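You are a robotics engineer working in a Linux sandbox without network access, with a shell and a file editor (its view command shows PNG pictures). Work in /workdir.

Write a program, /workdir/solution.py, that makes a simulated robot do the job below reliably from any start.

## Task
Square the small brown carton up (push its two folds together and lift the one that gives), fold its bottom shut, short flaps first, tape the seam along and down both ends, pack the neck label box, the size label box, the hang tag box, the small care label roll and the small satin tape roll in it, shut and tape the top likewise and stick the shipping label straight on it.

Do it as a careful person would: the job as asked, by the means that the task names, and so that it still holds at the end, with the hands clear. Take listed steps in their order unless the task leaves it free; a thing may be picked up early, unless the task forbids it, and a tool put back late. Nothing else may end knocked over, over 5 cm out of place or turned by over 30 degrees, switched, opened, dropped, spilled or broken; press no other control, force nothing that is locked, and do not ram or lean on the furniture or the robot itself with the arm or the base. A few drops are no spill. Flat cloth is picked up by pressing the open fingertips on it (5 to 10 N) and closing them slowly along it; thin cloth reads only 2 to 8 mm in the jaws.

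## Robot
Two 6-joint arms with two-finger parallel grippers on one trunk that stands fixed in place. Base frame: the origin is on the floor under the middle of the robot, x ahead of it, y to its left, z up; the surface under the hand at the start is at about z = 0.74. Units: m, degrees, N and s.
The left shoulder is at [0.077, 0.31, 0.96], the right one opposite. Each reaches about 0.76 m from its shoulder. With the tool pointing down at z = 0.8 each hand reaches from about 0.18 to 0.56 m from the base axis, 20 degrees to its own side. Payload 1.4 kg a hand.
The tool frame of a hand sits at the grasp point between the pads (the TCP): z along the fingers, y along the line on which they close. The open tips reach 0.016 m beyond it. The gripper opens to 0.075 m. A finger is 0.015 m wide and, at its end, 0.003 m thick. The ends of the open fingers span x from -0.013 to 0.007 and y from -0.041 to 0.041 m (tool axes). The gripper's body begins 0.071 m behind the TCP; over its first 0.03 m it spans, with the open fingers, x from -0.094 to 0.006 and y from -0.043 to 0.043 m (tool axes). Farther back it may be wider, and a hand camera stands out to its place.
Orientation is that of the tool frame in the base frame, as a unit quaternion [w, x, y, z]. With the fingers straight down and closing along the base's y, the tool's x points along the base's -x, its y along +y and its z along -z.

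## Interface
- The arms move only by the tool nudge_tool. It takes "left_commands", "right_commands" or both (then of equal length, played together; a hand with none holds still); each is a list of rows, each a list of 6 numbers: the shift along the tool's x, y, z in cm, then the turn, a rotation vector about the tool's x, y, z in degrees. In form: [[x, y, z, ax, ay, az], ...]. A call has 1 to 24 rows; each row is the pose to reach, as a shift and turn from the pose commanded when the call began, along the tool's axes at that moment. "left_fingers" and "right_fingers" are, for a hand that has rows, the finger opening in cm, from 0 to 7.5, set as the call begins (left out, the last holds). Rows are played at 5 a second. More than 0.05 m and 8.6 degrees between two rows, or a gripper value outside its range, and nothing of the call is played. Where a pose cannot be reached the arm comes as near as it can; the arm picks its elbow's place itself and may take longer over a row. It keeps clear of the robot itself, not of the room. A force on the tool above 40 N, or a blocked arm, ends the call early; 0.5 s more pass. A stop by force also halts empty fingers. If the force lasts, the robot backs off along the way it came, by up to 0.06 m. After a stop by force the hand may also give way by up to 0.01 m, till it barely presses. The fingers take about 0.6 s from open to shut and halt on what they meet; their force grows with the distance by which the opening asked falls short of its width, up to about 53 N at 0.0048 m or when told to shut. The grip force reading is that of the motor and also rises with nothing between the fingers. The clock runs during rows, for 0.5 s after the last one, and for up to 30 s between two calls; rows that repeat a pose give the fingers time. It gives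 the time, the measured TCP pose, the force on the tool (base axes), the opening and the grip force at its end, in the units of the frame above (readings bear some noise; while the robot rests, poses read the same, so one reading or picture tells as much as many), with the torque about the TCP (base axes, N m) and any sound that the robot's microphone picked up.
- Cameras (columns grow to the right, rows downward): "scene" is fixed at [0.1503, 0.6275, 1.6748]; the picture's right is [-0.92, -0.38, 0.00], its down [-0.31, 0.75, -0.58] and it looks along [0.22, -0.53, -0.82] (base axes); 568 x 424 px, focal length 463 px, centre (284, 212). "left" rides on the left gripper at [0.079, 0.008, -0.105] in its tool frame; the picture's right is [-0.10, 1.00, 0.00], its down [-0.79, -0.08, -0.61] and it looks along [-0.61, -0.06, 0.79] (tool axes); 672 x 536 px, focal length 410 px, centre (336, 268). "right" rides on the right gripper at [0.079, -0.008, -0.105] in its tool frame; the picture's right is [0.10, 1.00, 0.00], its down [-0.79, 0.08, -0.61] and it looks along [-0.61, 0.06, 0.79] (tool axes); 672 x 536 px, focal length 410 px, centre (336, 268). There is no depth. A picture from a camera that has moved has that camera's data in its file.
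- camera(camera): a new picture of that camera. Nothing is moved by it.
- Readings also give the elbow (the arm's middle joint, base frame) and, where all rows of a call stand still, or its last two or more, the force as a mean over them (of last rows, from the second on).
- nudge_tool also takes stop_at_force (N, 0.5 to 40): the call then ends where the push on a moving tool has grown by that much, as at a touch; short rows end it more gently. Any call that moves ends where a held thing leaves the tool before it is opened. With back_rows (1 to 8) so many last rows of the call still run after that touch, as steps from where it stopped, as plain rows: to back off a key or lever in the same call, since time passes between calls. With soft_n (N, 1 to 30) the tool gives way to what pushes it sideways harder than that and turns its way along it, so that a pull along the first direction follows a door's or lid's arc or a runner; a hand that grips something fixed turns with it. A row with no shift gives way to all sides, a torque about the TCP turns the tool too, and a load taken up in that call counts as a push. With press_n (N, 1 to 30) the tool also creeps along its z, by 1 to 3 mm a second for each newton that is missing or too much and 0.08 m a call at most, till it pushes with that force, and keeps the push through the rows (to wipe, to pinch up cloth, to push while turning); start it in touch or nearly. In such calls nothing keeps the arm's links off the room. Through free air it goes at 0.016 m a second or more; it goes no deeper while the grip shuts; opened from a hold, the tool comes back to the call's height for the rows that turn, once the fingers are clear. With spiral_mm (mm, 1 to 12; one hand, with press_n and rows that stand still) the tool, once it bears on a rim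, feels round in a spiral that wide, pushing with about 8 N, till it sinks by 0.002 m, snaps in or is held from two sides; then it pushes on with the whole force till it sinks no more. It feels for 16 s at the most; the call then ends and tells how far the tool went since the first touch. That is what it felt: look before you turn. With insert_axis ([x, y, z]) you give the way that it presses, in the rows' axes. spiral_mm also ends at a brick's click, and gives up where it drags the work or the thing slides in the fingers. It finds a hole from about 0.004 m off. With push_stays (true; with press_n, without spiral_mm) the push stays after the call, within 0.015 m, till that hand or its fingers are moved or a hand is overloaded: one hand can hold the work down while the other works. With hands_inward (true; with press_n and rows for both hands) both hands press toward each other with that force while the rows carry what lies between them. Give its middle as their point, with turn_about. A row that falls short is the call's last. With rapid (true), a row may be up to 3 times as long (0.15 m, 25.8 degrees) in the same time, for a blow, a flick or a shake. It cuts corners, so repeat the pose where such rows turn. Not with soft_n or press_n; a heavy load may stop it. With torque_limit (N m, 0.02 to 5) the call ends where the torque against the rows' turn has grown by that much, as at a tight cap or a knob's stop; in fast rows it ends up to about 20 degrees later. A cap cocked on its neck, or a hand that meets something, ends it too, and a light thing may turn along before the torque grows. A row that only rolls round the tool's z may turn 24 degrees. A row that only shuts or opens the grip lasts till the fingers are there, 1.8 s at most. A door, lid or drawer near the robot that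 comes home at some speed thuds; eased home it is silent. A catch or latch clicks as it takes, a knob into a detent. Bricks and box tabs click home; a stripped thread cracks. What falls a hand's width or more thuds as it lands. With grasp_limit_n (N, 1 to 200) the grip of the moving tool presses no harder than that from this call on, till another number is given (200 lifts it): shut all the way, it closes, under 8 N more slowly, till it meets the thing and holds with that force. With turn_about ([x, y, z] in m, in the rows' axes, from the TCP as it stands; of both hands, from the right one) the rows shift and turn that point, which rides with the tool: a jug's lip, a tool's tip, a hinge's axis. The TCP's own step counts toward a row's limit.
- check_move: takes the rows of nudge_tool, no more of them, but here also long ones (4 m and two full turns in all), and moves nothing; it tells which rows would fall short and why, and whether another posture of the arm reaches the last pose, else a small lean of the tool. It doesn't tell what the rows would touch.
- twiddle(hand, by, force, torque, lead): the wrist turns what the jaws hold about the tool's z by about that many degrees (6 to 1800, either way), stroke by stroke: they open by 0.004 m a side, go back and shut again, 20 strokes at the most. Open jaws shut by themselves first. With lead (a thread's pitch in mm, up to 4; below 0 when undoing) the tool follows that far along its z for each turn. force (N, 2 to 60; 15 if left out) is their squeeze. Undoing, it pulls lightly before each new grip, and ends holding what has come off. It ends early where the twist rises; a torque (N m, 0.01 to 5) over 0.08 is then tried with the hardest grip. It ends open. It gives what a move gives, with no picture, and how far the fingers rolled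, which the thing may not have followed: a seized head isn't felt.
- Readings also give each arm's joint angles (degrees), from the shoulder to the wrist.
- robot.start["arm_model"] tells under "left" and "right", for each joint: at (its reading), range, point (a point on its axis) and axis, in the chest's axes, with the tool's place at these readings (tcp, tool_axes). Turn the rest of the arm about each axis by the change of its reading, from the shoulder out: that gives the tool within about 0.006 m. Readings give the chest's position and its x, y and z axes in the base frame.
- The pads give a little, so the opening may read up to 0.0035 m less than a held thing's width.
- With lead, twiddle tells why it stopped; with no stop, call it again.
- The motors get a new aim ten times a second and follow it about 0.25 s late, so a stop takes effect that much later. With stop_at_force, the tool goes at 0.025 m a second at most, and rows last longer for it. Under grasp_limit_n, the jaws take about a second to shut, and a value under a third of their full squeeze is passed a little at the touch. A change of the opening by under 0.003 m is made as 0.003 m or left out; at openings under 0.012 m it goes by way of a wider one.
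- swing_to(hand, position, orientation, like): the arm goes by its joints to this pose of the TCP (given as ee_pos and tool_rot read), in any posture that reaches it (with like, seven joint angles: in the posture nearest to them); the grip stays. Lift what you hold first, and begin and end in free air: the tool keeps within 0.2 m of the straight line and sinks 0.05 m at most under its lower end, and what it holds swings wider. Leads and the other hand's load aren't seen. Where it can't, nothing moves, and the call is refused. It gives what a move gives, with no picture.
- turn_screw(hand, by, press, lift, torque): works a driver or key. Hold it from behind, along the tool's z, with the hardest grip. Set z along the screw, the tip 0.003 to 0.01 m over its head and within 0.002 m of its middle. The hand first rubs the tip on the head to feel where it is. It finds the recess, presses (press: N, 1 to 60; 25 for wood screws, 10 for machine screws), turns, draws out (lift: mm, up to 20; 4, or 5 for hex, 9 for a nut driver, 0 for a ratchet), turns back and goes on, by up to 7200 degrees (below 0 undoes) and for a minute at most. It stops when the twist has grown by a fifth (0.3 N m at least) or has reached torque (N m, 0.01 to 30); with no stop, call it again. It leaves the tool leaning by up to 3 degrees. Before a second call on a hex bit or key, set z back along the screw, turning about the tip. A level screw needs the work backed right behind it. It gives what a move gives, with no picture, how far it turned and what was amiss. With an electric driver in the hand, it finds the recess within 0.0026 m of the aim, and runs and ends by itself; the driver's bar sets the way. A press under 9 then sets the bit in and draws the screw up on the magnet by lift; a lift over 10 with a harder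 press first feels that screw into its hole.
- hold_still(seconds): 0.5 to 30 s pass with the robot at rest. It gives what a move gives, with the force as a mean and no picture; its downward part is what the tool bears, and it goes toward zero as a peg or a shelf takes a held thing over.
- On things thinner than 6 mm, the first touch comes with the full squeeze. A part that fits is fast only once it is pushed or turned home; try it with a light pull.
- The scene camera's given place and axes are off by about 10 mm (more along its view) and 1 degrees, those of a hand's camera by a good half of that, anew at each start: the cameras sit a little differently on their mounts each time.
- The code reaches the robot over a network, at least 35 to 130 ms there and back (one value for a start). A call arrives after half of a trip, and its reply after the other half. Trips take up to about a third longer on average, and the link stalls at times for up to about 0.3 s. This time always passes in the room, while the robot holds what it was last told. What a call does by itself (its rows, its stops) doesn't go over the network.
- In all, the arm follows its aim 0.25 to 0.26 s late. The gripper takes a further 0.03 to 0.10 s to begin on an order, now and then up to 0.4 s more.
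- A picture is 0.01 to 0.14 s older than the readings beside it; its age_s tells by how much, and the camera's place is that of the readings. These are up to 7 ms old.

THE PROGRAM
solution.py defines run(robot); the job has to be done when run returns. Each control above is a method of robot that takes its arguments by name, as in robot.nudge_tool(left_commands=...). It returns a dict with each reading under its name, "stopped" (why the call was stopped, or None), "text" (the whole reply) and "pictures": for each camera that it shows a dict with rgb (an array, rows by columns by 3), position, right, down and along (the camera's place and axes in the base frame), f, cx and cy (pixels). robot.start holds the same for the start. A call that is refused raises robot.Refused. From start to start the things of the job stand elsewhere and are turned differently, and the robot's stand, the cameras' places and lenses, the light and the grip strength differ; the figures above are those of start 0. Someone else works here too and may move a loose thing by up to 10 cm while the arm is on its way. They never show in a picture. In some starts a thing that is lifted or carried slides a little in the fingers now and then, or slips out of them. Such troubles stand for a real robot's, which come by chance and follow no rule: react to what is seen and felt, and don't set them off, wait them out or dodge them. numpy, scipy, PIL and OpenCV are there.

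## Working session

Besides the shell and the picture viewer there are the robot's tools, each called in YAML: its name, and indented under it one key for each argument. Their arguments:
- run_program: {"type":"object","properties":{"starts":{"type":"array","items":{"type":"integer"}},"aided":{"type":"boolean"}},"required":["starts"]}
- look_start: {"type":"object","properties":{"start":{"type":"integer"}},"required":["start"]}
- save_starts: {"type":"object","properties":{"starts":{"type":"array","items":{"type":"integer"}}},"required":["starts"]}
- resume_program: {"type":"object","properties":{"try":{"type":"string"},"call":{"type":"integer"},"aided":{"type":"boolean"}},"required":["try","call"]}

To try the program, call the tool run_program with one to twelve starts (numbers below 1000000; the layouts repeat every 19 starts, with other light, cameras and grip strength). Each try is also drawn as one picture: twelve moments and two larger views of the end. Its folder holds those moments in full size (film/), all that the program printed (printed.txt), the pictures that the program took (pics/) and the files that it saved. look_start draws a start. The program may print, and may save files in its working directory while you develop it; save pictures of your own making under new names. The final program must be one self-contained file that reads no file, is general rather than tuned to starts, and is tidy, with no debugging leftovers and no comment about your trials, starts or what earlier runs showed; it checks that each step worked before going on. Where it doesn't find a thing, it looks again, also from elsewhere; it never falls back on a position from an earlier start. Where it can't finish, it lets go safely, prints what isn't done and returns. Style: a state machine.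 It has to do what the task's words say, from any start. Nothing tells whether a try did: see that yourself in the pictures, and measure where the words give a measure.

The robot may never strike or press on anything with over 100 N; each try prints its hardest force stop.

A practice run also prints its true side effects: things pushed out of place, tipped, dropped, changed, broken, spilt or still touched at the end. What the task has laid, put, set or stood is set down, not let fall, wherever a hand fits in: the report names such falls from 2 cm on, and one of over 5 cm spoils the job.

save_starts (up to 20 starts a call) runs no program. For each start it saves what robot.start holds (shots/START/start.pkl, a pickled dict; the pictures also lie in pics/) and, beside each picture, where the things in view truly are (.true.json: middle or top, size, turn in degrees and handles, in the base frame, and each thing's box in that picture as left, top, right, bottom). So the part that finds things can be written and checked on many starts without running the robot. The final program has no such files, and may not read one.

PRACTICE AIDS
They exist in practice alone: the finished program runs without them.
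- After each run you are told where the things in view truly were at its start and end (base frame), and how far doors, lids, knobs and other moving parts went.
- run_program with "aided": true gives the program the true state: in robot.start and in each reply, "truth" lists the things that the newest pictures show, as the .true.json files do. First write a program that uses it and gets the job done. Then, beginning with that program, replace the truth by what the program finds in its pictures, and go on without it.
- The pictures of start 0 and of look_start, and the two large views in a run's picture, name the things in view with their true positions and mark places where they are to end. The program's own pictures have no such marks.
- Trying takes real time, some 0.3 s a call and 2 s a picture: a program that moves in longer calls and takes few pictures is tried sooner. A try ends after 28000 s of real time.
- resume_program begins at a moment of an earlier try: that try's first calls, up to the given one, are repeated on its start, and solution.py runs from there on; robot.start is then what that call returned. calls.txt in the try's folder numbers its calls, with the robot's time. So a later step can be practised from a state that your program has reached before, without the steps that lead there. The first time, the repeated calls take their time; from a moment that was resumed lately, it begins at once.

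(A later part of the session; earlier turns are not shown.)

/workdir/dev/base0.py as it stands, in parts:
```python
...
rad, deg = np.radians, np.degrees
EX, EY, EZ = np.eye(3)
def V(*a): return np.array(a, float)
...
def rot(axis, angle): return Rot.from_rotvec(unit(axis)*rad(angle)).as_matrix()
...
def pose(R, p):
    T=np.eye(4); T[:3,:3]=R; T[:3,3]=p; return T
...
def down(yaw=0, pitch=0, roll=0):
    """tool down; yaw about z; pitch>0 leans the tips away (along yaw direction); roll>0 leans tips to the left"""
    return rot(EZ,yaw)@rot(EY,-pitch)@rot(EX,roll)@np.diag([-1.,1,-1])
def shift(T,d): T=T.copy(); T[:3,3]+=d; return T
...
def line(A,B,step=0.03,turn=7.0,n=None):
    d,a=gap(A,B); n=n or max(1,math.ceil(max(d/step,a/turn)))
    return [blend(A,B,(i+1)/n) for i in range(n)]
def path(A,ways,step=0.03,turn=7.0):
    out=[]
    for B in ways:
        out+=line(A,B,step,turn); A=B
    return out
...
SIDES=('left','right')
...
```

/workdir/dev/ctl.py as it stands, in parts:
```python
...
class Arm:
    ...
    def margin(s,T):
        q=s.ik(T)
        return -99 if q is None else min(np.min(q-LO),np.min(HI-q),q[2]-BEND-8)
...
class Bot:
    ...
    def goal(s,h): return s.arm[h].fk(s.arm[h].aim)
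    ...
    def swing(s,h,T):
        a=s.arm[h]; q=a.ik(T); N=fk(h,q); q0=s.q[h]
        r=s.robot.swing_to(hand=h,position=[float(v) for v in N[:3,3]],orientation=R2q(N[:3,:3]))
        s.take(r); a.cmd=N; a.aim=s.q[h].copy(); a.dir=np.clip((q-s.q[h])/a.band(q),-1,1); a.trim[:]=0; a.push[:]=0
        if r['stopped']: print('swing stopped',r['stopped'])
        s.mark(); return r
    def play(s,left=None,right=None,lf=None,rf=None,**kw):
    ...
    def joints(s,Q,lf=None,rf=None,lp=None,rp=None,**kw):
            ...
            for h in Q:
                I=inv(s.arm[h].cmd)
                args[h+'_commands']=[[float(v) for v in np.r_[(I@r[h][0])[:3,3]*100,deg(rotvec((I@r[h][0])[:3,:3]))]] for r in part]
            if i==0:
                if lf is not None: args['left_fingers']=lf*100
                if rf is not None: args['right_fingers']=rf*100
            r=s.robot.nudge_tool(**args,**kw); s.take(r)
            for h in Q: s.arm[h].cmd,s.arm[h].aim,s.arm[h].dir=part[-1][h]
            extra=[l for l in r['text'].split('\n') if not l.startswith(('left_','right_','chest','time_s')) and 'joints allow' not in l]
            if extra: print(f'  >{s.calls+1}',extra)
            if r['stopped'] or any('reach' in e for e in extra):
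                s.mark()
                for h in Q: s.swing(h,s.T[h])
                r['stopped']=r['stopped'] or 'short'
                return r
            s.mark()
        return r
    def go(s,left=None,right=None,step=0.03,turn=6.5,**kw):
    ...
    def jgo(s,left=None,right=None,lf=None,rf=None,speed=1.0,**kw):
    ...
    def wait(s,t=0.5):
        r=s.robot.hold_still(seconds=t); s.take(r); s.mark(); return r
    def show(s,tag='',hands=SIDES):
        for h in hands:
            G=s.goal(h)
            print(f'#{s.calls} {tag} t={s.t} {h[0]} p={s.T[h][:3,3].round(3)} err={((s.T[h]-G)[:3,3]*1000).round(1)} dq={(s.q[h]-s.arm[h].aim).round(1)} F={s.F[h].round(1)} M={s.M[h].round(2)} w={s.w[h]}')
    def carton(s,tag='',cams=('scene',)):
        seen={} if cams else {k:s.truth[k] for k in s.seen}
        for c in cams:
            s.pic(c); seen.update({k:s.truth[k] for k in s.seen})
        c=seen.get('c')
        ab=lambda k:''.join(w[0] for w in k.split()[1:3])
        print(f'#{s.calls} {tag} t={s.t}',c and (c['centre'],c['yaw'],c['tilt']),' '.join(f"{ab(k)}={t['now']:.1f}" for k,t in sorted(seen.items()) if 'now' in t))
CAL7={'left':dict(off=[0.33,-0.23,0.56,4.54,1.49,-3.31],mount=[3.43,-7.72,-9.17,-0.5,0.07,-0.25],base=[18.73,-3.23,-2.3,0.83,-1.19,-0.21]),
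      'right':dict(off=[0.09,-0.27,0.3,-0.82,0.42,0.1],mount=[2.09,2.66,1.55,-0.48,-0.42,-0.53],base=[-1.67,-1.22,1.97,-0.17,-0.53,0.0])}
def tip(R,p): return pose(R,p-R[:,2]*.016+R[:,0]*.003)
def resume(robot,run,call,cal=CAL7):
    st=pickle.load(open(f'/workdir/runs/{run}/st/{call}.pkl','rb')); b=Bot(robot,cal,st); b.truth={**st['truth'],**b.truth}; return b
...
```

View /workdir/tmp/m.png

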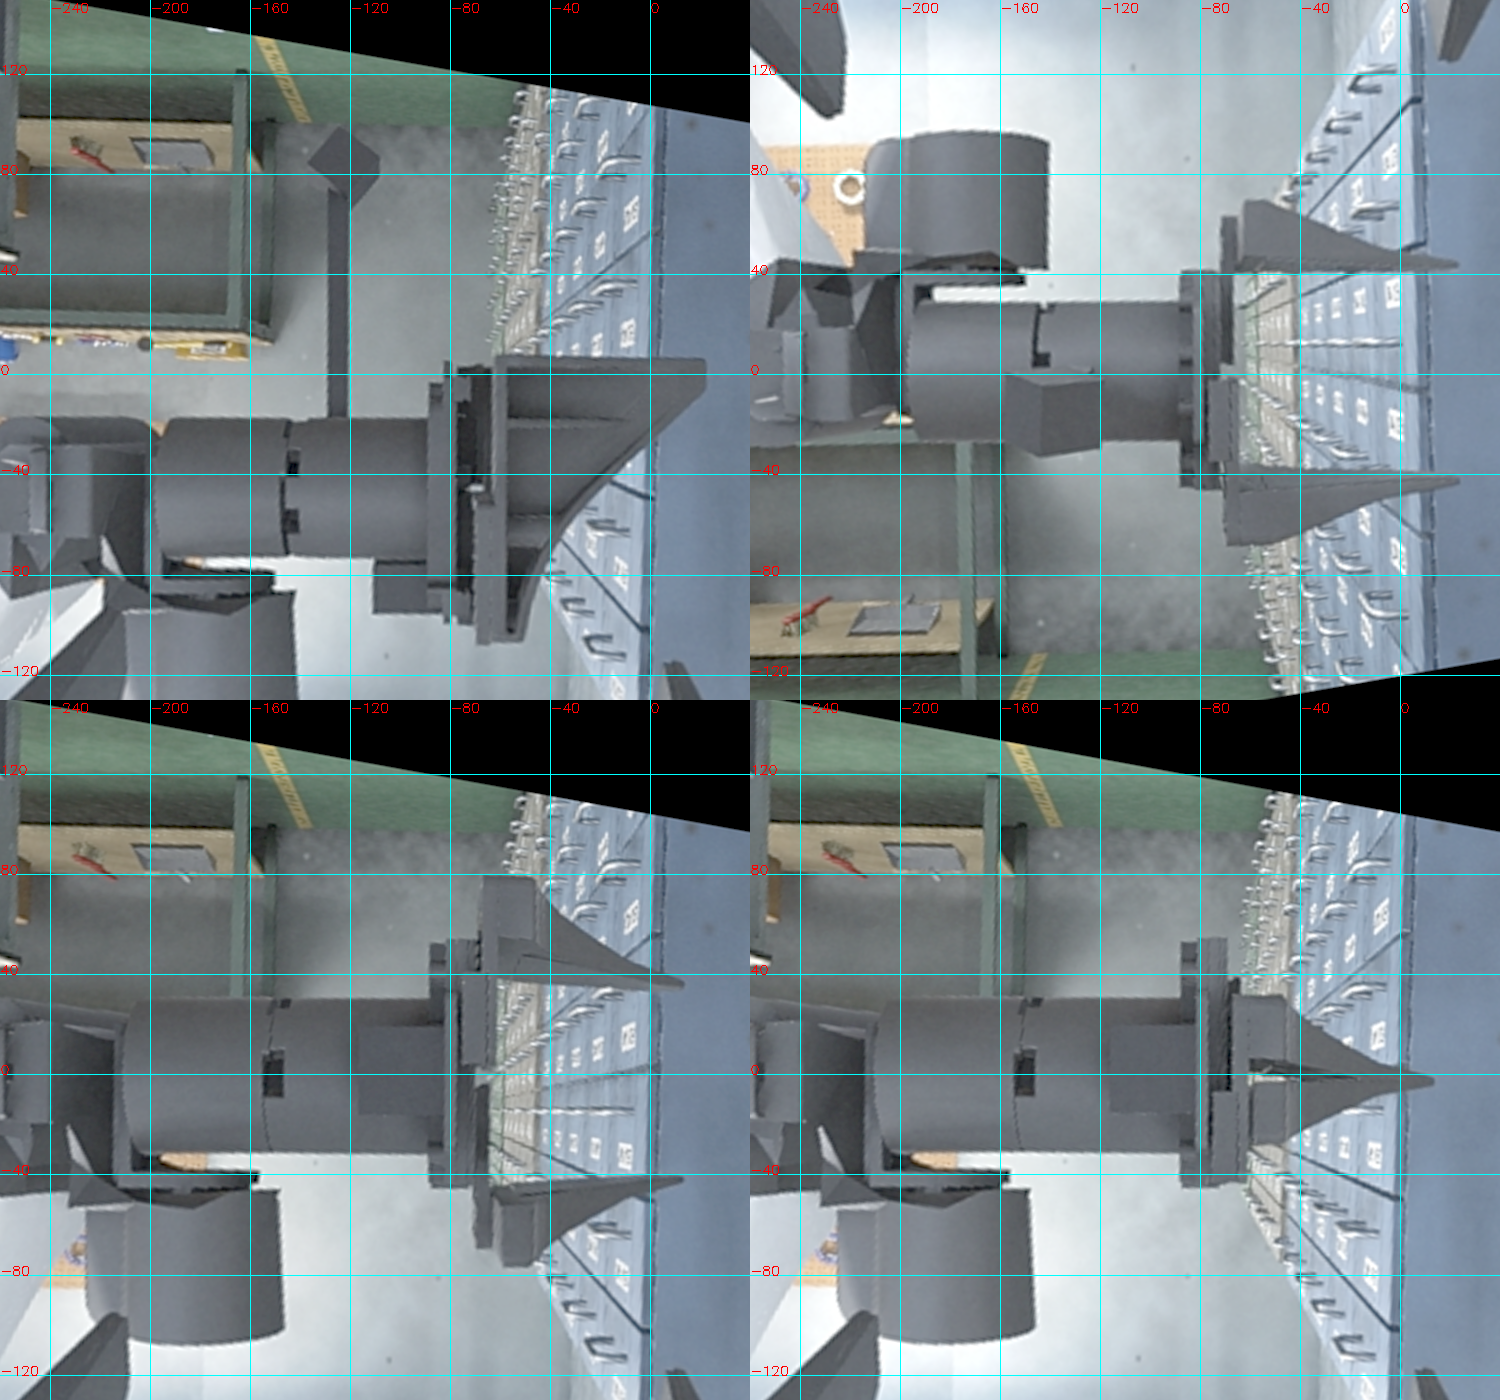

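```bash
cd /workdir
cat runs/010_start7/solution.py; cat runs/009_start7/solution.py | head -60; cat runs/010_start7/printed.txt | grep -v '^ *>' | cut -c1-170 | tail -40
```

```text
import sys; sys.path.insert(0,'/workdir/dev')
from ctl import *
def run(robot):
    b=resume(robot,'009_start7',24)
    c=b.truth['c']; C=pose(rot(EZ,c['yaw']),c['centre'][:2]+[0.74]); yaw=c['yaw']+90; A=C[:3,0]
    P=lambda a,bb,z: (C@V(a,bb,z,1))[:3]
    RL=down(yaw,0,-13)
    def arc(t):
        lean=np.interp(t,[7,30,70,130],[-8,0,12,30]); low=np.interp(t,[7,30,70],[.005,.008,.016])
        return tip(down(yaw,0,lean),P(.11+.15*math.cos(rad(t))+np.interp(t,[7,30,70,130],[.005,.005,.004,.012]),0,.0035+.15*math.sin(rad(t))-low))
    t0=7
    for th,f in ((12,8),(25,3),(50,1.5),(90,1)):
        ts=np.arange(th,t0,-(1. if th<15 else 3.))[::-1]
        b.play(right=[arc(t) for t in ts],left=[tip(RL,P(-.114,0,.001))],rp=-A*f,lp=A*f+V(0,0,-1)); b.show(f'th{th}'); t0=th
        b.carton(cams=())
    b.carton()
    b.play(right=[arc(t) for t in np.arange(90,59,-3.)],rp=A*0); b.show()
    b.carton(cams=())
    b.play(right=[arc(t) for t in np.arange(60,30,-3.)],rp=A*0); b.show()
    b.carton(cams=()); b.wait(3); b.carton()
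import sys; sys.path.insert(0,'/workdir/dev')
from ctl import *
def run(robot):
    b=Bot(robot,CAL7)
    for h in SIDES: b.swing(h,shift(b.T[h],V(0,0,.005)))
    for ll,lr,zl,zr,f in ((13,5,.001,.001,25),(5,0,.000,.001,25),(13,-8,.001,.001,25),(0,7,0.0,.001,25),(13,20,.001,.0065,25),(8,4,.001,.001,33)):
        c=b.truth['c']; C=pose(rot(EZ,c['yaw']),c['centre'][:2]+[0.74]); yaw=c['yaw']+90; A=C[:3,0]
        P=lambda a,bb,z: (C@V(a,bb,z,1))[:3]
        RL=down(yaw,0,-ll); RR=down(yaw,0,lr)
        b.jgo(left=tip(RL,P(-.125,0,.04)),right=tip(RR,P(.28,0,.04)),lf=0,rf=0)
        b.go(left=tip(RL,P(-.125,0,zl)),right=tip(RR,P(.275,0,zr)),step=.012)
        b.go(left=tip(RL,P(-.116,0,zl)),right=tip(RR,P(.267,0,zr)),step=.004,lp=A*3,rp=-A*3)
        b.play(left=[b.goal('left')]*8,right=[b.goal('right')]*8,lp=A*f+V(0,0,-1),rp=-A*f)
        print('==',ll,lr,zl,zr,f,b.T['left'][2,3].round(4),b.T['right'][2,3].round(4))
        b.carton(cams=())
        if b.truth['c left wall']['now']<4:
            b.go(right=tip(RR,P(.266,0,zr+.015)),step=.003); b.carton(cams=())
        if b.truth['c left wall']['now']>4: b.show(); break
        b.go(right=tip(RR,P(.266,0,zr+.002)),step=.005)
        b.play(left=[b.goal('left')]*4,right=[b.goal('right')]*4,lp=A*0,rp=-A*0)
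        b.go(left=tip(RL,P(-.125,0,.01)),right=tip(RR,P(.28,0,.01)))
    b.carton()
#25 th12 t=34.8 l p=[0.327 0.095 0.759] err=[ 1.3 -6.1  2.1] dq=[ 0.5 -0.2 -0.1 -0.6 -0.5  0.9] F=[-6.1  9.4  4.1] M=[-0.03 -0.05 -0.04] w=0.0
#25 th12 t=34.8 r p=[ 0.344 -0.276  0.784] err=[-1.3 -0.3 -1.4] dq=[ 0.3  0.4 -0.   0.1  0.5  0.2] F=[-1.1 -6.1 -4.8] M=[-0.23 -0.17 -0.02] w=0.0
#25  t=34.8 ([0.335, -0.016, 0.743], -86.0, 1) bb=0.0 bt=0.0 bw=170.4 fb=0.0 ft=0.1 lb=0.0 lt=0.0 lw=9.6
#26 th25 t=36.4 l p=[0.326 0.097 0.758] err=[ 0.3 -4.4  1.8] dq=[ 0.5 -0.2 -0.1 -0.2 -0.2  0.7] F=[-5.5  5.3  4.2] M=[-0.01  0.01 -0.06] w=0.0
#26 th25 t=36.4 r p=[ 0.346 -0.273  0.814] err=[ 0.4 -7.  -1.3] dq=[-0.3  0.3  0.  -0.1  1.8 -0.4] F=[-0.8 -2.4 -4.6] M=[-0.14 -0.1  -0.04] w=0.0
#26  t=36.4 ([0.336, -0.015, 0.754], -86.0, 7) bb=0.0 bt=0.0 bw=172.9 fb=0.0 ft=0.0 lb=0.0 lt=0.0 lw=7.1
#27 th50 t=38.8 l p=[0.326 0.099 0.758] err=[ 0.5 -2.5  1.8] dq=[ 0.4 -0.2 -0.2  0.2  0.2  0.6] F=[-4.4  3.8  4.6] M=[-0.08  0.01 -0.03] w=0.0
#27 th50 t=38.8 r p=[ 0.343 -0.259  0.861] err=[  0.3 -30.9  -1.2] dq=[-1.3 -0.1  0.3  0.8  7.6 -2. ] F=[-0.2 -9.3 -2.1] M=[-0.3  -0.15  0.1 ] w=0.0
#27  t=38.8 ([0.335, -0.012, 0.769], -86.0, 14) bb=0.0 bt=0.0 bw=172.9 fb=0.0 ft=0.0 lb=0.0 lt=0.0 lw=7.1
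#28 th90 t=42.2 l p=[0.327 0.105 0.758] err=[1.6 3.8 1.8] dq=[-0.1 -0.1 -0.7  1.6  1.3  0.1] F=[-1.6  5.7  5.6] M=[-0.65 -0.11  0.08] w=0.0
#28 th90 t=42.2 r p=[ 0.335 -0.159  0.894] err=[ -3.5 -21.5   0.8] dq=[-1.4 -0.7  0.1  3.   3.7 -1.6] F=[ -4.8 -10.7   3.8] M=[ 0.   -0.17  0.08] w=0.0
#28  t=42.2 ([0.335, -0.012, 0.742], -87.0, 0) bb=0.0 bt=0.0 bw=101.7 fb=0.0 ft=0.0 lb=0.0 lt=2.7 lw=78.3
#29  t=42.2 ([0.335, -0.012, 0.742], -87.0, 0) bb=0.0 bw=101.7 fb=0.0 ft=0.0 lb=0.0 lt=2.7 lw=78.3 rb=-0.0
#30  t=45.1 l p=[0.327 0.105 0.758] err=[1.6 3.8 1.8] dq=[-0.1 -0.1 -0.7  1.6  1.3  0.1] F=[-1.6  3.9  5.3] M=[ 0.03 -0.04  0.01] w=0.0
#30  t=45.1 r p=[ 0.339 -0.211  0.874] err=[-2.6 -2.9 -1.4] dq=[-0.2  0.2  0.2  0.5  0.5  0. ] F=[-1.3  0.9  3.5] M=[ 0.06  0.11 -0.1 ] w=0.0
#30  t=45.1 ([0.336, -0.01, 0.743], -87.0, 1) bb=0.0 bw=123.9 fb=0.0 ft=0.0 lb=0.0 lt=1.5 lw=56.1 rb=-0.0
#31  t=47.7 l p=[0.327 0.105 0.758] err=[1.6 3.8 1.8] dq=[-0.1 -0.1 -0.7  1.6  1.3  0.1] F=[-1.3  4.3  6.6] M=[-0.02 -0.03 -0.01] w=0.0
#31  t=47.7 r p=[ 0.342 -0.258  0.831] err=[-3.  -1.5 -1.4] dq=[-0.2  0.3  0.2  0.4 -0.  -0.5] F=[0.5 2.1 3. ] M=[ 0.07  0.12 -0.07] w=0.0
#31  t=47.7 ([0.336, -0.009, 0.742], -87.0, 0) bb=0.0 bw=152.3 fb=0.0 ft=0.0 lb=0.0 lt=1.5 lw=27.7 rb=-0.0
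#33  t=51.3 ([0.336, -0.009, 0.742], -87.0, 0) bb=0.0 bw=152.3 fb=0.0 ft=0.0 lb=0.0 lt=1.5 lw=27.7 rb=-0.0
```

```bash
cd /workdir; python3 - <<'E'
import re
s=open('dev/ctl.py').read()
s=s.replace("def tip(R,p): return pose(R,p-R[:,2]*.016+R[:,0]*.003)","def tip(R,p): return pose(R,p-R[:,2]*.017-R[:,0]*.001)")
open('dev/ctl.py','w').write(s)
E
cat > dev/steps.py <<'E'
from ctl import *
TZ=.74
def at(C): return lambda a,b,z:(C@V(a,b,z,1))[:3]
def flat(b):
    c=b.truth['c']; return pose(rot(EZ,c['yaw']),c['centre'][:2]+[TZ])
def grasp_rot(b,h,p,yaw,rounds=False,lift=.05):
    best=None
    for y in (range(-90,91,15) if rounds else (yaw,yaw+180)):
        for pitch in range(-20,46,5):
            for skew in (0,-10,10,-20,20,-30,30):
                R=rot(EZ,y)@rot(EX,skew)@down(0,pitch)
                m=min(b.arm[h].margin(pose(R,p+V(0,0,z))) for z in (0,lift))
                c=abs(pitch)+3*abs(skew)-2*min(m,15)+.05*abs((y+180)%360-180)
                if m>4 and (best is None or c<best[0]): best=(c,R)
    return None if best is None else best[1]
def move_good(b,h,name,to,yaw):
    t=b.truth[name]; rnd='roll' in name; p=V(*t['centre']); p[2]=TZ+.024
    R=grasp_rot(b,h,p,t['yaw'],rnd); T=pose(R,p); k='lf' if h=='left' else 'rf'
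    b.jgo(**{h:shift(T,V(0,0,.05)-R[:,2]*.02),k:.075}); b.go(**{h:[shift(T,-R[:,2]*.03),T]},step=.02)
    b.play(**{h:[T]*5,k:0.},grasp_limit_n=15); b.show(name,[h])
    D=pose(rot(EZ,yaw-t['yaw']) if not rnd else np.eye(3),V(0,0,0))@pose(R,V(0,0,0)); D[:3,3]=to[0],to[1],p[2]+.002
    b.go(**{h:shift(T,V(0,0,.05))}); b.jgo(**{h:shift(D,V(0,0,.05))}); b.go(**{h:D},step=.02)
    b.play(**{h:[D]*2,k:.075},grasp_limit_n=200); b.go(**{h:shift(D,V(0,0,.06))})
def drag(b,C,D,f=7):
    def hands(C,z):
        P=at(C); y=deg(math.atan2(C[1,0],C[0,0]))+90
        return tip(down(y,15,-10),P(-.02,0,z+.001)),tip(down(y,15,10),P(.17,0,z+.003))
    L,R=hands(C,.06); b.jgo(left=L,right=R,lf=0,rf=0)
    L,R=hands(C,.007); b.go(left=L,right=R,step=.02); b.play(left=[L]*3,right=[R]*3,lp=-EZ*f,rp=-EZ*f); b.show('press')
    W=[hands(X,.007) for X in line(C,D,.015,3)]
    b.play(left=[w[0] for w in W],right=[w[1] for w in W]); b.show('dragged')
    L,R=hands(D,.06); b.play(left=[b.goal('left')]*2,right=[b.goal('right')]*2,lp=EZ*0,rp=EZ*0); b.go(left=L,right=R)
def square(b):
    C=flat(b); P=at(C); yaw=b.truth['c']['yaw']+90; A=C[:3,0]
    RL=down(yaw,0,-13); RR=down(yaw,0,-8)
    b.jgo(left=tip(RL,P(-.125,0,.04)),right=tip(RR,P(.28,0,.04)),lf=0,rf=0)
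    b.go(left=tip(RL,P(-.125,0,.001)),right=tip(RR,P(.275,0,.001)),step=.012)
    b.go(left=tip(RL,P(-.116,0,.001)),right=tip(RR,P(.267,0,.001)),step=.004,lp=A*3,rp=-A*3)
    b.play(left=[b.goal('left')]*8,right=[b.goal('right')]*8,lp=A*25+V(0,0,-1),rp=-A*25); b.carton('sq',())
    def arc(t):
        lean=np.interp(t,[7,30,70,130],[-8,0,12,30]); low=np.interp(t,[2,7,30,70],[.008,.006,.010,.016])
        return tip(down(yaw,0,lean),P(.11+.15*math.cos(rad(t))+np.interp(t,[7,30,70,130],[.006,.005,.004,.012]),0,.0035+.15*math.sin(rad(t))-low))
    def fence(t): return tip(down(yaw,0,-np.interp(t,[20,60,100],[13,30,52])),P(-.115,0,.001))
    t0=2
    for th,f in ((8,25),(14,20),(25,8),(50,2),(100,1)):
        ts=np.arange(th,t0,-(1.5 if th<15 else 3.))[::-1]
        b.play(right=[arc(t) for t in ts],left=[fence(t) for t in ts],rp=-A*f,lp=A*f+V(0,0,-1)); b.show(f'th{th}'); t0=th
        b.carton(cams=())
E
cat > solution.py <<'E'
import sys; sys.path.insert(0,'/workdir/dev')
from steps import *
def run(robot):
    b=Bot(robot,CAL7)
    for h in SIDES: b.swing(h,shift(b.T[h],V(0,0,.005)))
    move_good(b,'left','neck label box',(.27,.42),-10)
    move_good(b,'left','small care label roll',(.46,.42),0)
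    b.truth['hang tag box']
    move_good(b,'left','hang tag box',(.54,.33),-30)
    drag(b,flat(b),pose(rot(EZ,-90),V(.42,0,TZ))); b.carton()
    square(b); b.carton()
E
```

```text
(no output)
```

run_program:
  starts: [7]
  aided: true

```text
start 7: the program ran to its end; ended at 72 s after 44 calls; force stops 1, the hardest at 40 N; side effects: ship carton right is still touched; ship carton left is still touched; picture: runs/013_start7/film.png
truly, at the start (base frame, m): small brown carton middle [0.335, -0.004, 0.742], turned -87.0 degrees; neck label box middle [0.322, 0.181, 0.757], turned -19.0 degrees; small brown carton inside top [0.29, -0.006, 0.818], turned -87.0 degrees; size label box middle [0.365, 0.431, 0.755], turned -167.0 degrees; hang tag box middle [0.584, 0.002, 0.758], turned -90.0 degrees; small care label roll middle [0.416, 0.265, 0.756], turned -94.0 degrees; small satin tape roll middle [0.654, 0.303, 0.756], turned -13.0 degrees; shipping label middle [0.667, -0.318, 0.815], turned -88.0 degrees; small brown carton front bottom flap middle [0.246, -0.008, 0.742], turned to 0.0 degrees (shut 90.0, open 0.0); small brown carton left bottom flap middle [0.248, 0.027, 0.748], turned to 0.0 degrees (shut 90.0, open 0.0); small brown carton left wall middle [0.333, 0.032, 0.748], turned to 2.0 degrees (shut 90.0, open 0.0); small brown carton back bottom flap middle [0.254, -0.158, 0.751], turned to 0.0 degrees (shut 90.0, open 0.0); small brown carton back wall middle [0.343, -0.153, 0.751], turned to 178.0 degrees (shut 90.0, open 0.0); small brown carton left top flap middle [0.418, 0.036, 0.748], turned to 0.0 degrees (shut 90.0, open 0.0); small brown carton front top flap middle [0.423, 0.001, 0.742], turned to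 0.0 degrees (shut 90.0, open 0.0); small brown carton back top flap middle [0.431, -0.148, 0.751], turned to 0.0 degrees (shut 90.0, open 0.0)
truly, at the end (base frame, m): small brown carton middle [0.401, 0.007, 0.743], turned -93.0 degrees; neck label box middle [0.27, 0.418, 0.757], turned -10.0 degrees; small brown carton inside top [0.356, 0.009, 0.82], turned -93.0 degrees; size label box middle [0.365, 0.431, 0.755], turned -167.0 degrees; hang tag box middle [0.54, 0.329, 0.758], turned -28.0 degrees; small care label roll middle [0.457, 0.421, 0.756], turned -94.0 degrees; small satin tape roll middle [0.654, 0.303, 0.756], turned -13.0 degrees; shipping label middle [0.667, -0.318, 0.815], turned -88.0 degrees; small brown carton right wall middle [0.395, -0.098, 0.819], turned to 95.9 degrees (shut 90.0, open 0.0); small brown carton left wall middle [0.407, 0.126, 0.821], turned to 95.9 degrees (shut 90.0, open 0.0); small brown carton right bottom flap middle [0.311, -0.093, 0.818], turned to 0.1 degrees (shut 90.0, open 0.0); small brown carton left bottom flap middle [0.323, 0.13, 0.821], turned to 0.0 degrees (shut 90.0, open 0.0); small brown carton right top flap middle [0.48, -0.102, 0.818], turned to 0.0 degrees (shut 90.0, open 0.0); small brown carton left top flap middle [0.492, 0.121, 0.821], turned to 0.0 degrees (shut 90.0, open 0.0); small brown carton back wall middle [0.402, 0.021, 0.896], turned to 84.1 degrees (shut 90.0, open 0.0); small brown carton back bottom flap middle [0.313, 0.026, 0.896], turned to 0.0 degrees (shut 90.0, open 0.0)
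truly, parts that move: small brown carton front bottom flap turns from 90 (shut) to 0 (open) degrees: 0 at the start, 0 to 0.1 on the way, 0.1 at the end; small brown carton left bottom flap turns from 90 (shut) to 0 (open) degrees: 0 at the start, 0 to 0 on the way, 0 at the end; small brown carton left wall turns from 90 (shut) to 0 (open) degrees: 2 at the start, 2 to 95.9 on the way, 95.9 at the end; small brown carton back bottom flap turns from 90 (shut) to 0 (open) degrees: 0 at the start, 0 to 0 on the way, 0 at the end; small brown carton back wall turns from 90 (shut) to 0 (open) degrees: 178 at the start, 84.1 to 178 on the way, 84.1 at the end; small brown carton left top flap turns from 90 (shut) to 0 (open) degrees: 0 at the start, 0 to 0 on the way, 0 at the end; small brown carton front top flap turns from 90 (shut) to 0 (open) degrees: 0 at the start, 0 to 0.2 on the way, 0.2 at the end; small brown carton back top flap turns from 90 (shut) to 0 (open) degrees: 0 at the start, 0 to 0 on the way, 0 at the end
>37 ['stops so far: 1, the hardest at 40 N']
  >38 ['stops so far: 1, the hardest at 40 N']
#38 sq t=61.2 ([0.396, -0.001, 0.742], -93.0, 0) bb=0.0 bt=0.0 bw=178.0 fb=0.1 ft=0.1 lb=0.0 lt=0.0 lw=2.0
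  >39 ['stops so far: 1, the hardest at 40 N']
#39 th8 t=62.6 l p=[0.404 0.104 0.762] err=[  0.9 -14.9   4. ] dq=[ 1.1 -0.2 -0.4 -1.  -2.   1.1] F=[-7.7 22.1  5. ] M=[ 0.36 -0.07 -0.05] w=0.0
#39 th8 t=62.6 r p=[ 0.382 -0.257  0.771] err=[-1.1  4.8 -3.9] dq=[ 0.6  0.8 -0.2 -0.2 -0.4  0.6] F=[ -2.4 -22.1  -4. ] M=[-0.37 -0.22  0.1 ] w=0.0
#39  t=62.6 ([0.397, -0.001, 0.742], -92.0, 0) bb=0.0 bt=0.0 bw=173.6 fb=0.1 ft=0.1 lb=0.0 lt=0.0 lw=6.4
  >40 ['stops so far: 1, the hardest at 40 N']
#40 th14 t=64.0 l p=[0.404 0.105 0.762] err=[  0.9 -13.7   4.3] dq=[ 1.  -0.2 -0.5 -0.7 -1.9  0.9] F=[-6.2 20.5  4.9] M=[ 0.14 -0.09 -0.06] w=0.0
#40 th14 t=64.0 r p=[ 0.382 -0.256  0.786] err=[-1.2  2.8 -3. ] dq=[ 0.8  0.5  0.1 -0.3  0.7  0.7] F=[ -3.2 -15.8  -2.1] M=[-0.44 -0.26 -0.03] w=0.0
#40  t=64.0 ([0.397, -0.001, 0.742], -92.0, 0) bb=0.0 bt=0.0 bw=167.4 fb=0.1 ft=0.1 lb=0.0 lt=0.0 lw=12.6
  >41 ['stops so far: 1, the hardest at 40 N']
#41 th25 t=65.4 l p=[0.405 0.111 0.762] err=[ 1.3 -8.4  4.6] dq=[ 0.5 -0.4 -0.3 -0.3 -1.2  0.9] F=[ 8.5  2.6 -0.8] M=[0.27 0.05 0.08] w=0.0
#41 th25 t=65.4 r p=[ 0.384 -0.252  0.811] err=[ 0.4 -1.6 -3.6] dq=[ 0.2  0.3  0.4 -0.8  0.9 -0. ] F=[-0.8 -6.6 -3. ] M=[-0.22 -0.13 -0.03] w=0.0
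#41  t=65.4 ([0.398, -0.001, 0.743], -92.0, 1) bb=0.0 bt=0.0 bw=158.8 fb=0.1 ft=0.1 lb=0.0 lt=0.0 lw=21.2
  >42 ['stops so far: 1, the hardest at 40 N']
#42 th50 t=67.8 l p=[0.405 0.122 0.758] err=[1.3 0.2 1.7] dq=[ 0.  -0.4  0.   0.   0.3  0. ] F=[1.4 1.7 5.1] M=[0.2  0.07 0.08] w=0.0
#42 th50 t=67.8 r p=[ 0.384 -0.233  0.858] err=[ -2.1 -20.8  -4.1] dq=[-1.   0.   0.8  0.3  4.6 -1.2] F=[-0.6 -7.2 -2.9] M=[-0.25 -0.17  0.11] w=0.0
#42  t=67.8 ([0.398, 0.007, 0.756], -92.0, 7) bb=0.0 bt=0.0 bw=157.1 fb=0.1 ft=0.1 lb=0.0 lt=0.0 lw=22.9
  >43 ['stops so far: 1, the hardest at 40 N']
#43 th100 t=71.8 l p=[0.405 0.129 0.755] err=[1.1 0.5 3.7] dq=[-0.1 -0.7  0.2  0.1  0.1  0.5] F=[-6.4  1.7  6.6] M=[0.19 0.15 0.09] w=0.0
#43 th100 t=71.8 r p=[ 0.39  -0.1    0.886] err=[-1.5 -2.4 -5. ] dq=[0.2 0.5 0.1 0.2 1.1 0.1] F=[-8.4 -6.4 -0.6] M=[-0.21  0.02  0.04] w=0.0
#43  t=71.8 ([0.401, 0.007, 0.743], -93.0, 1) bb=0.0 bt=0.0 bw=84.2 fb=0.1 ft=0.2 lb=0.0 lt=0.0 lw=95.8
#44  t=71.8 ([0.401, 0.007, 0.743], -93.0, 1) bb=0.0 bw=84.1 fb=0.1 ft=0.2 lb=0.0 lt=0.0 lw=95.9 rb=0.1
```

```bash
cd /workdir; sed -i "s/and 'joints allow' not in l\]/and 'joints allow' not in l and 'stops so far' not in l]/" dev/ctl.py; grep -v 'stops so far' runs/013_start7/printed.txt | head -22 | cut -c1-260
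```

```text
#5 neck label box t=8.0 l p=[0.319 0.181 0.761] err=[-3.4  0.  -3.2] dq=[ 0.1  0.3  0.6 -0.6 -0.4  0.1] F=[0.6 0.9 3.5] M=[ 0.09  0.08 -0.02] w=0.0492
#13 small care label roll t=21.7 l p=[0.411 0.265 0.761] err=[-4.5  0.3 -3.2] dq=[-0.1  0.1  0.8 -0.4 -0.2  0.1] F=[1.1 1.2 3.8] M=[ 0.1   0.06 -0.06] w=0.0549
#22 hang tag box t=36.8 l p=[0.586 0.    0.764] err=[ 2.1 -1.6 -0.4] dq=[ 0.   0.3 -0.3 -0.6 -0.1  0.2] F=[0.1 1.6 2.6] M=[ 0.01 -0.18 -0.02] w=0.0519
#30 press t=50.5 l p=[0.325 0.024 0.767] err=[-5.2  5.2  2.1] dq=[ 0.1 -0.7  0.2  2.   0.2  0.1] F=[ 0.5  0.9 15.4] M=[ 0.21  0.18 -0.05] w=0.0
#30 press t=50.5 r p=[ 0.332 -0.178  0.77 ] err=[-8.5 -1.5  3.5] dq=[-0.2 -0.7 -0.3  3.1 -0.8 -0. ] F=[-1.7 -1.8 23.5] M=[-0.08  0.03 -0.04] w=0.0
#31 dragged t=52.4 l p=[0.367 0.03  0.766] err=[-49.7   7.1   1.7] dq=[ 0.8 -0.9  1.2  9.2 -5.8  0.9] F=[-9.7  3.7 15. ] M=[0.16 0.31 0.05] w=0.0
#31 dragged t=52.4 r p=[ 0.359 -0.177  0.769] err=[-57.3  -3.7   2.9] dq=[ 0.  -0.3  0.2 13.2 -3.9  0.5] F=[-11.8  -2.6  19.7] M=[-0.02 -0.01  0.09] w=0.0
#34  t=54.5 ([0.396, 0.0, 0.742], -93.0, 0) bb=0.0 bt=0.0 bw=178.0 fb=0.1 ft=0.1 lb=0.0 lt=0.0 lw=2.0
#38 sq t=61.2 ([0.396, -0.001, 0.742], -93.0, 0) bb=0.0 bt=0.0 bw=178.0 fb=0.1 ft=0.1 lb=0.0 lt=0.0 lw=2.0
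#39 th8 t=62.6 l p=[0.404 0.104 0.762] err=[  0.9 -14.9   4. ] dq=[ 1.1 -0.2 -0.4 -1.  -2.   1.1] F=[-7.7 22.1  5. ] M=[ 0.36 -0.07 -0.05] w=0.0
#39 th8 t=62.6 r p=[ 0.382 -0.257  0.771] err=[-1.1  4.8 -3.9] dq=[ 0.6  0.8 -0.2 -0.2 -0.4  0.6] F=[ -2.4 -22.1  -4. ] M=[-0.37 -0.22  0.1 ] w=0.0
#39  t=62.6 ([0.397, -0.001, 0.742], -92.0, 0) bb=0.0 bt=0.0 bw=173.6 fb=0.1 ft=0.1 lb=0.0 lt=0.0 lw=6.4
#40 th14 t=64.0 l p=[0.404 0.105 0.762] err=[  0.9 -13.7   4.3] dq=[ 1.  -0.2 -0.5 -0.7 -1.9  0.9] F=[-6.2 20.5  4.9] M=[ 0.14 -0.09 -0.06] w=0.0
#40 th14 t=64.0 r p=[ 0.382 -0.256  0.786] err=[-1.2  2.8 -3. ] dq=[ 0.8  0.5  0.1 -0.3  0.7  0.7] F=[ -3.2 -15.8  -2.1] M=[-0.44 -0.26 -0.03] w=0.0
#40  t=64.0 ([0.397, -0.001, 0.742], -92.0, 0) bb=0.0 bt=0.0 bw=167.4 fb=0.1 ft=0.1 lb=0.0 lt=0.0 lw=12.6
#41 th25 t=65.4 l p=[0.405 0.111 0.762] err=[ 1.3 -8.4  4.6] dq=[ 0.5 -0.4 -0.3 -0.3 -1.2  0.9] F=[ 8.5  2.6 -0.8] M=[0.27 0.05 0.08] w=0.0
#41 th25 t=65.4 r p=[ 0.384 -0.252  0.811] err=[ 0.4 -1.6 -3.6] dq=[ 0.2  0.3  0.4 -0.8  0.9 -0. ] F=[-0.8 -6.6 -3. ] M=[-0.22 -0.13 -0.03] w=0.0
#41  t=65.4 ([0.398, -0.001, 0.743], -92.0, 1) bb=0.0 bt=0.0 bw=158.8 fb=0.1 ft=0.1 lb=0.0 lt=0.0 lw=21.2
#42 th50 t=67.8 l p=[0.405 0.122 0.758] err=[1.3 0.2 1.7] dq=[ 0.  -0.4  0.   0.   0.3  0. ] F=[1.4 1.7 5.1] M=[0.2  0.07 0.08] w=0.0
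#42 th50 t=67.8 r p=[ 0.384 -0.233  0.858] err=[ -2.1 -20.8  -4.1] dq=[-1.   0.   0.8  0.3  4.6 -1.2] F=[-0.6 -7.2 -2.9] M=[-0.25 -0.17  0.11] w=0.0
#42  t=67.8 ([0.398, 0.007, 0.756], -92.0, 7) bb=0.0 bt=0.0 bw=157.1 fb=0.1 ft=0.1 lb=0.0 lt=0.0 lw=22.9
#43 th100 t=71.8 l p=[0.405 0.129 0.755] err=[1.1 0.5 3.7] dq=[-0.1 -0.7  0.2  0.1  0.1  0.5] F=[-6.4  1.7  6.6] M=[0.19 0.15 0.09] w=0.0
```

View /workdir/runs/013_start7/film.png

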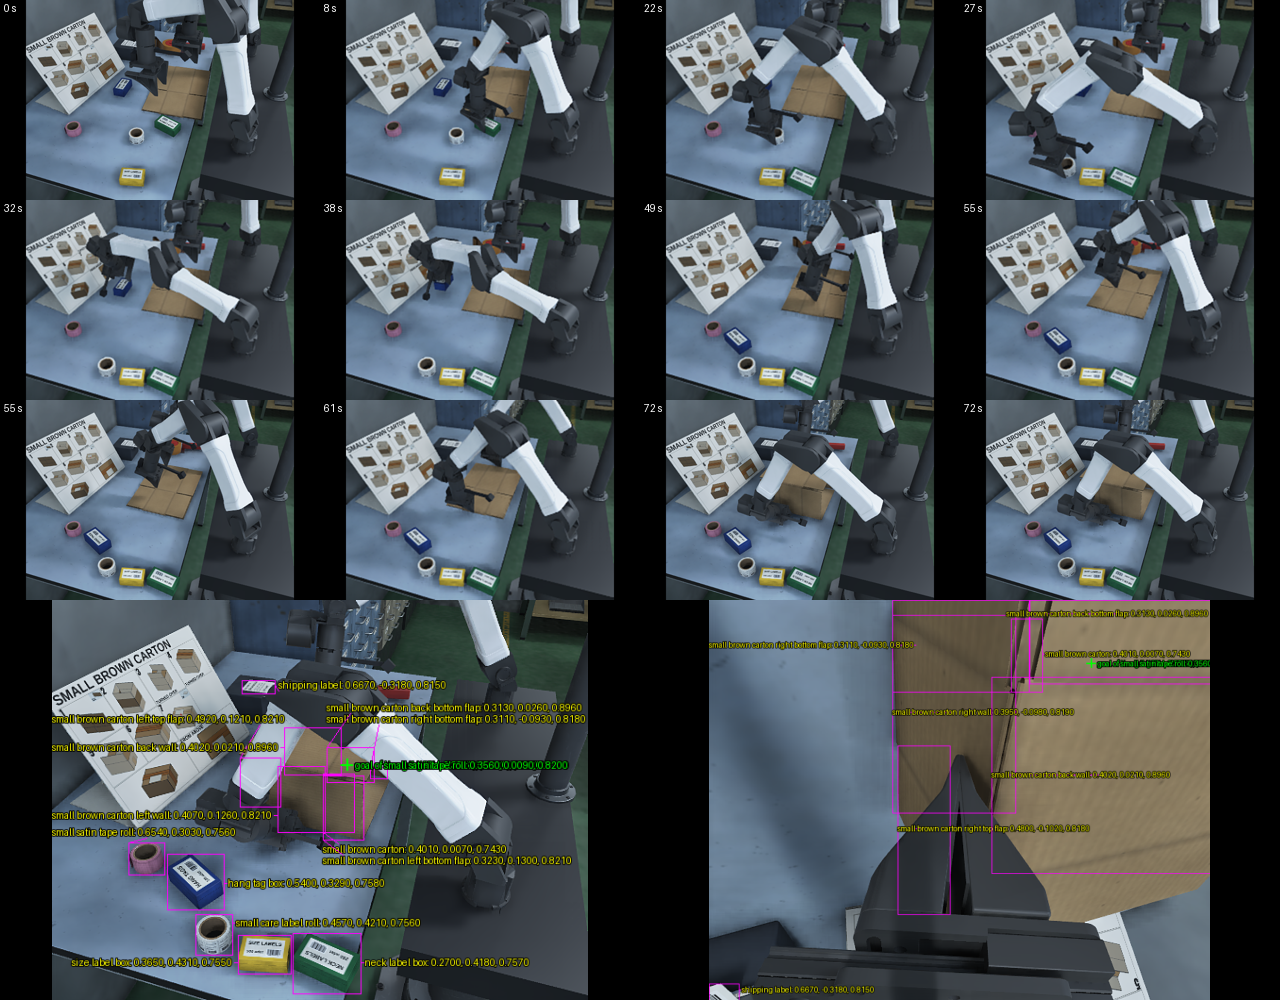

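```bash
cd /workdir; grep -n -m2 -B1 'stops so far' runs/013_start7/printed.txt | cut -c1-400; sed -n 30,44p runs/013_start7/calls.txt
cat > solution.py <<'E'
import sys; sys.path.insert(0,'/workdir/dev')
from steps import *
def run(robot):
    b=resume(robot,'013_start7',44)
    C=flat(b); P=at(C); yaw=b.truth['c']['yaw']+90; A=C[:3,0]
    def arc(t):
        lean=np.interp(t,[7,30,70,130],[-8,0,12,30]); low=np.interp(t,[2,7,30,70],[.008,.006,.010,.016])
        return tip(down(yaw,0,lean),P(.11+.15*math.cos(rad(t))+np.interp(t,[7,30,70,130],[.006,.005,.004,.012]),0,.0035+.15*math.sin(rad(t))-low))
    b.play(right=[arc(t) for t in np.arange(100,113,3.)],left=[b.goal('left')],rp=-A*2,lp=A*2); b.show(); b.carton(cams=())
    b.play(right=[arc(t) for t in np.arange(112,40,-4.)],rp=A*0); b.carton(cams=())
    b.go(left=shift(b.goal('left'),V(0,.1,.06)),right=shift(b.goal('right'),V(0,-.05,.05)),lp=A*0); b.carton(cams=())
    b.jgo(left=pose(down(0,15),V(.36,.33,.95)))
    for top in (125,135,145):
        th=b.truth['c left wall']['now']; C=flat(b); P=at(C); yaw=b.truth['c']['yaw']+90; A=C[:3,0]
        def on(t,z=0): return tip(down(yaw,20,15),P(.07+.15*math.cos(rad(t)),0,.007+.15*math.sin(rad(t))+z))
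        b.go(right=[shift(b.goal('right'),V(0,0,max(0,.93-b.goal('right')[2,3]))),on(th,.03),on(th)])
        ts=np.arange(top,th,-4.)[::-1]
        b.play(right=[on(th)]*2,rp=V(0,0,-2)-A*2)
        b.play(right=[on(t) for t in ts],rp=V(0,0,-4)-A*1); b.show(f'top{top}',['right']); b.carton(cams=())
        b.play(right=[on(t) for t in np.arange(top,top-45,-4.)],rp=V(0,0,0)); b.carton(cams=())
        b.go(right=on(top-48,.04)); b.carton(cams=()); b.wait(3); b.carton(cams=())
    b.wait(20); b.carton()
E
```

```text
2-#13 small care label roll t=21.7 l p=[0.411 0.265 0.761] err=[-4.5  0.3 -3.2] dq=[-0.1  0.1  0.8 -0.4 -0.2  0.1] F=[1.1 1.2 3.8] M=[ 0.1   0.06 -0.06] w=0.0549
3:  >20 ['stops so far: 1, the hardest at 40 N', 'stopped in row 5 (left hand): the force on the tool passed its limit at 40 N (the readings are from after the stop); the commanded pose is now the measured one']
4:  >22 ['stops so far: 1, the hardest at 40 N']
30 50.5 s nudge_tool
31 52.4 s nudge_tool
32 53.4 s nudge_tool
33 54.5 s nudge_tool
34 54.6 s camera
35 56.4 s nudge_tool
36 57.8 s nudge_tool
37 59.0 s nudge_tool
38 61.2 s nudge_tool
39 62.6 s nudge_tool
40 64.0 s nudge_tool
41 65.4 s nudge_tool
42 67.8 s nudge_tool
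43 71.8 s nudge_tool
44 71.9 s camera
```

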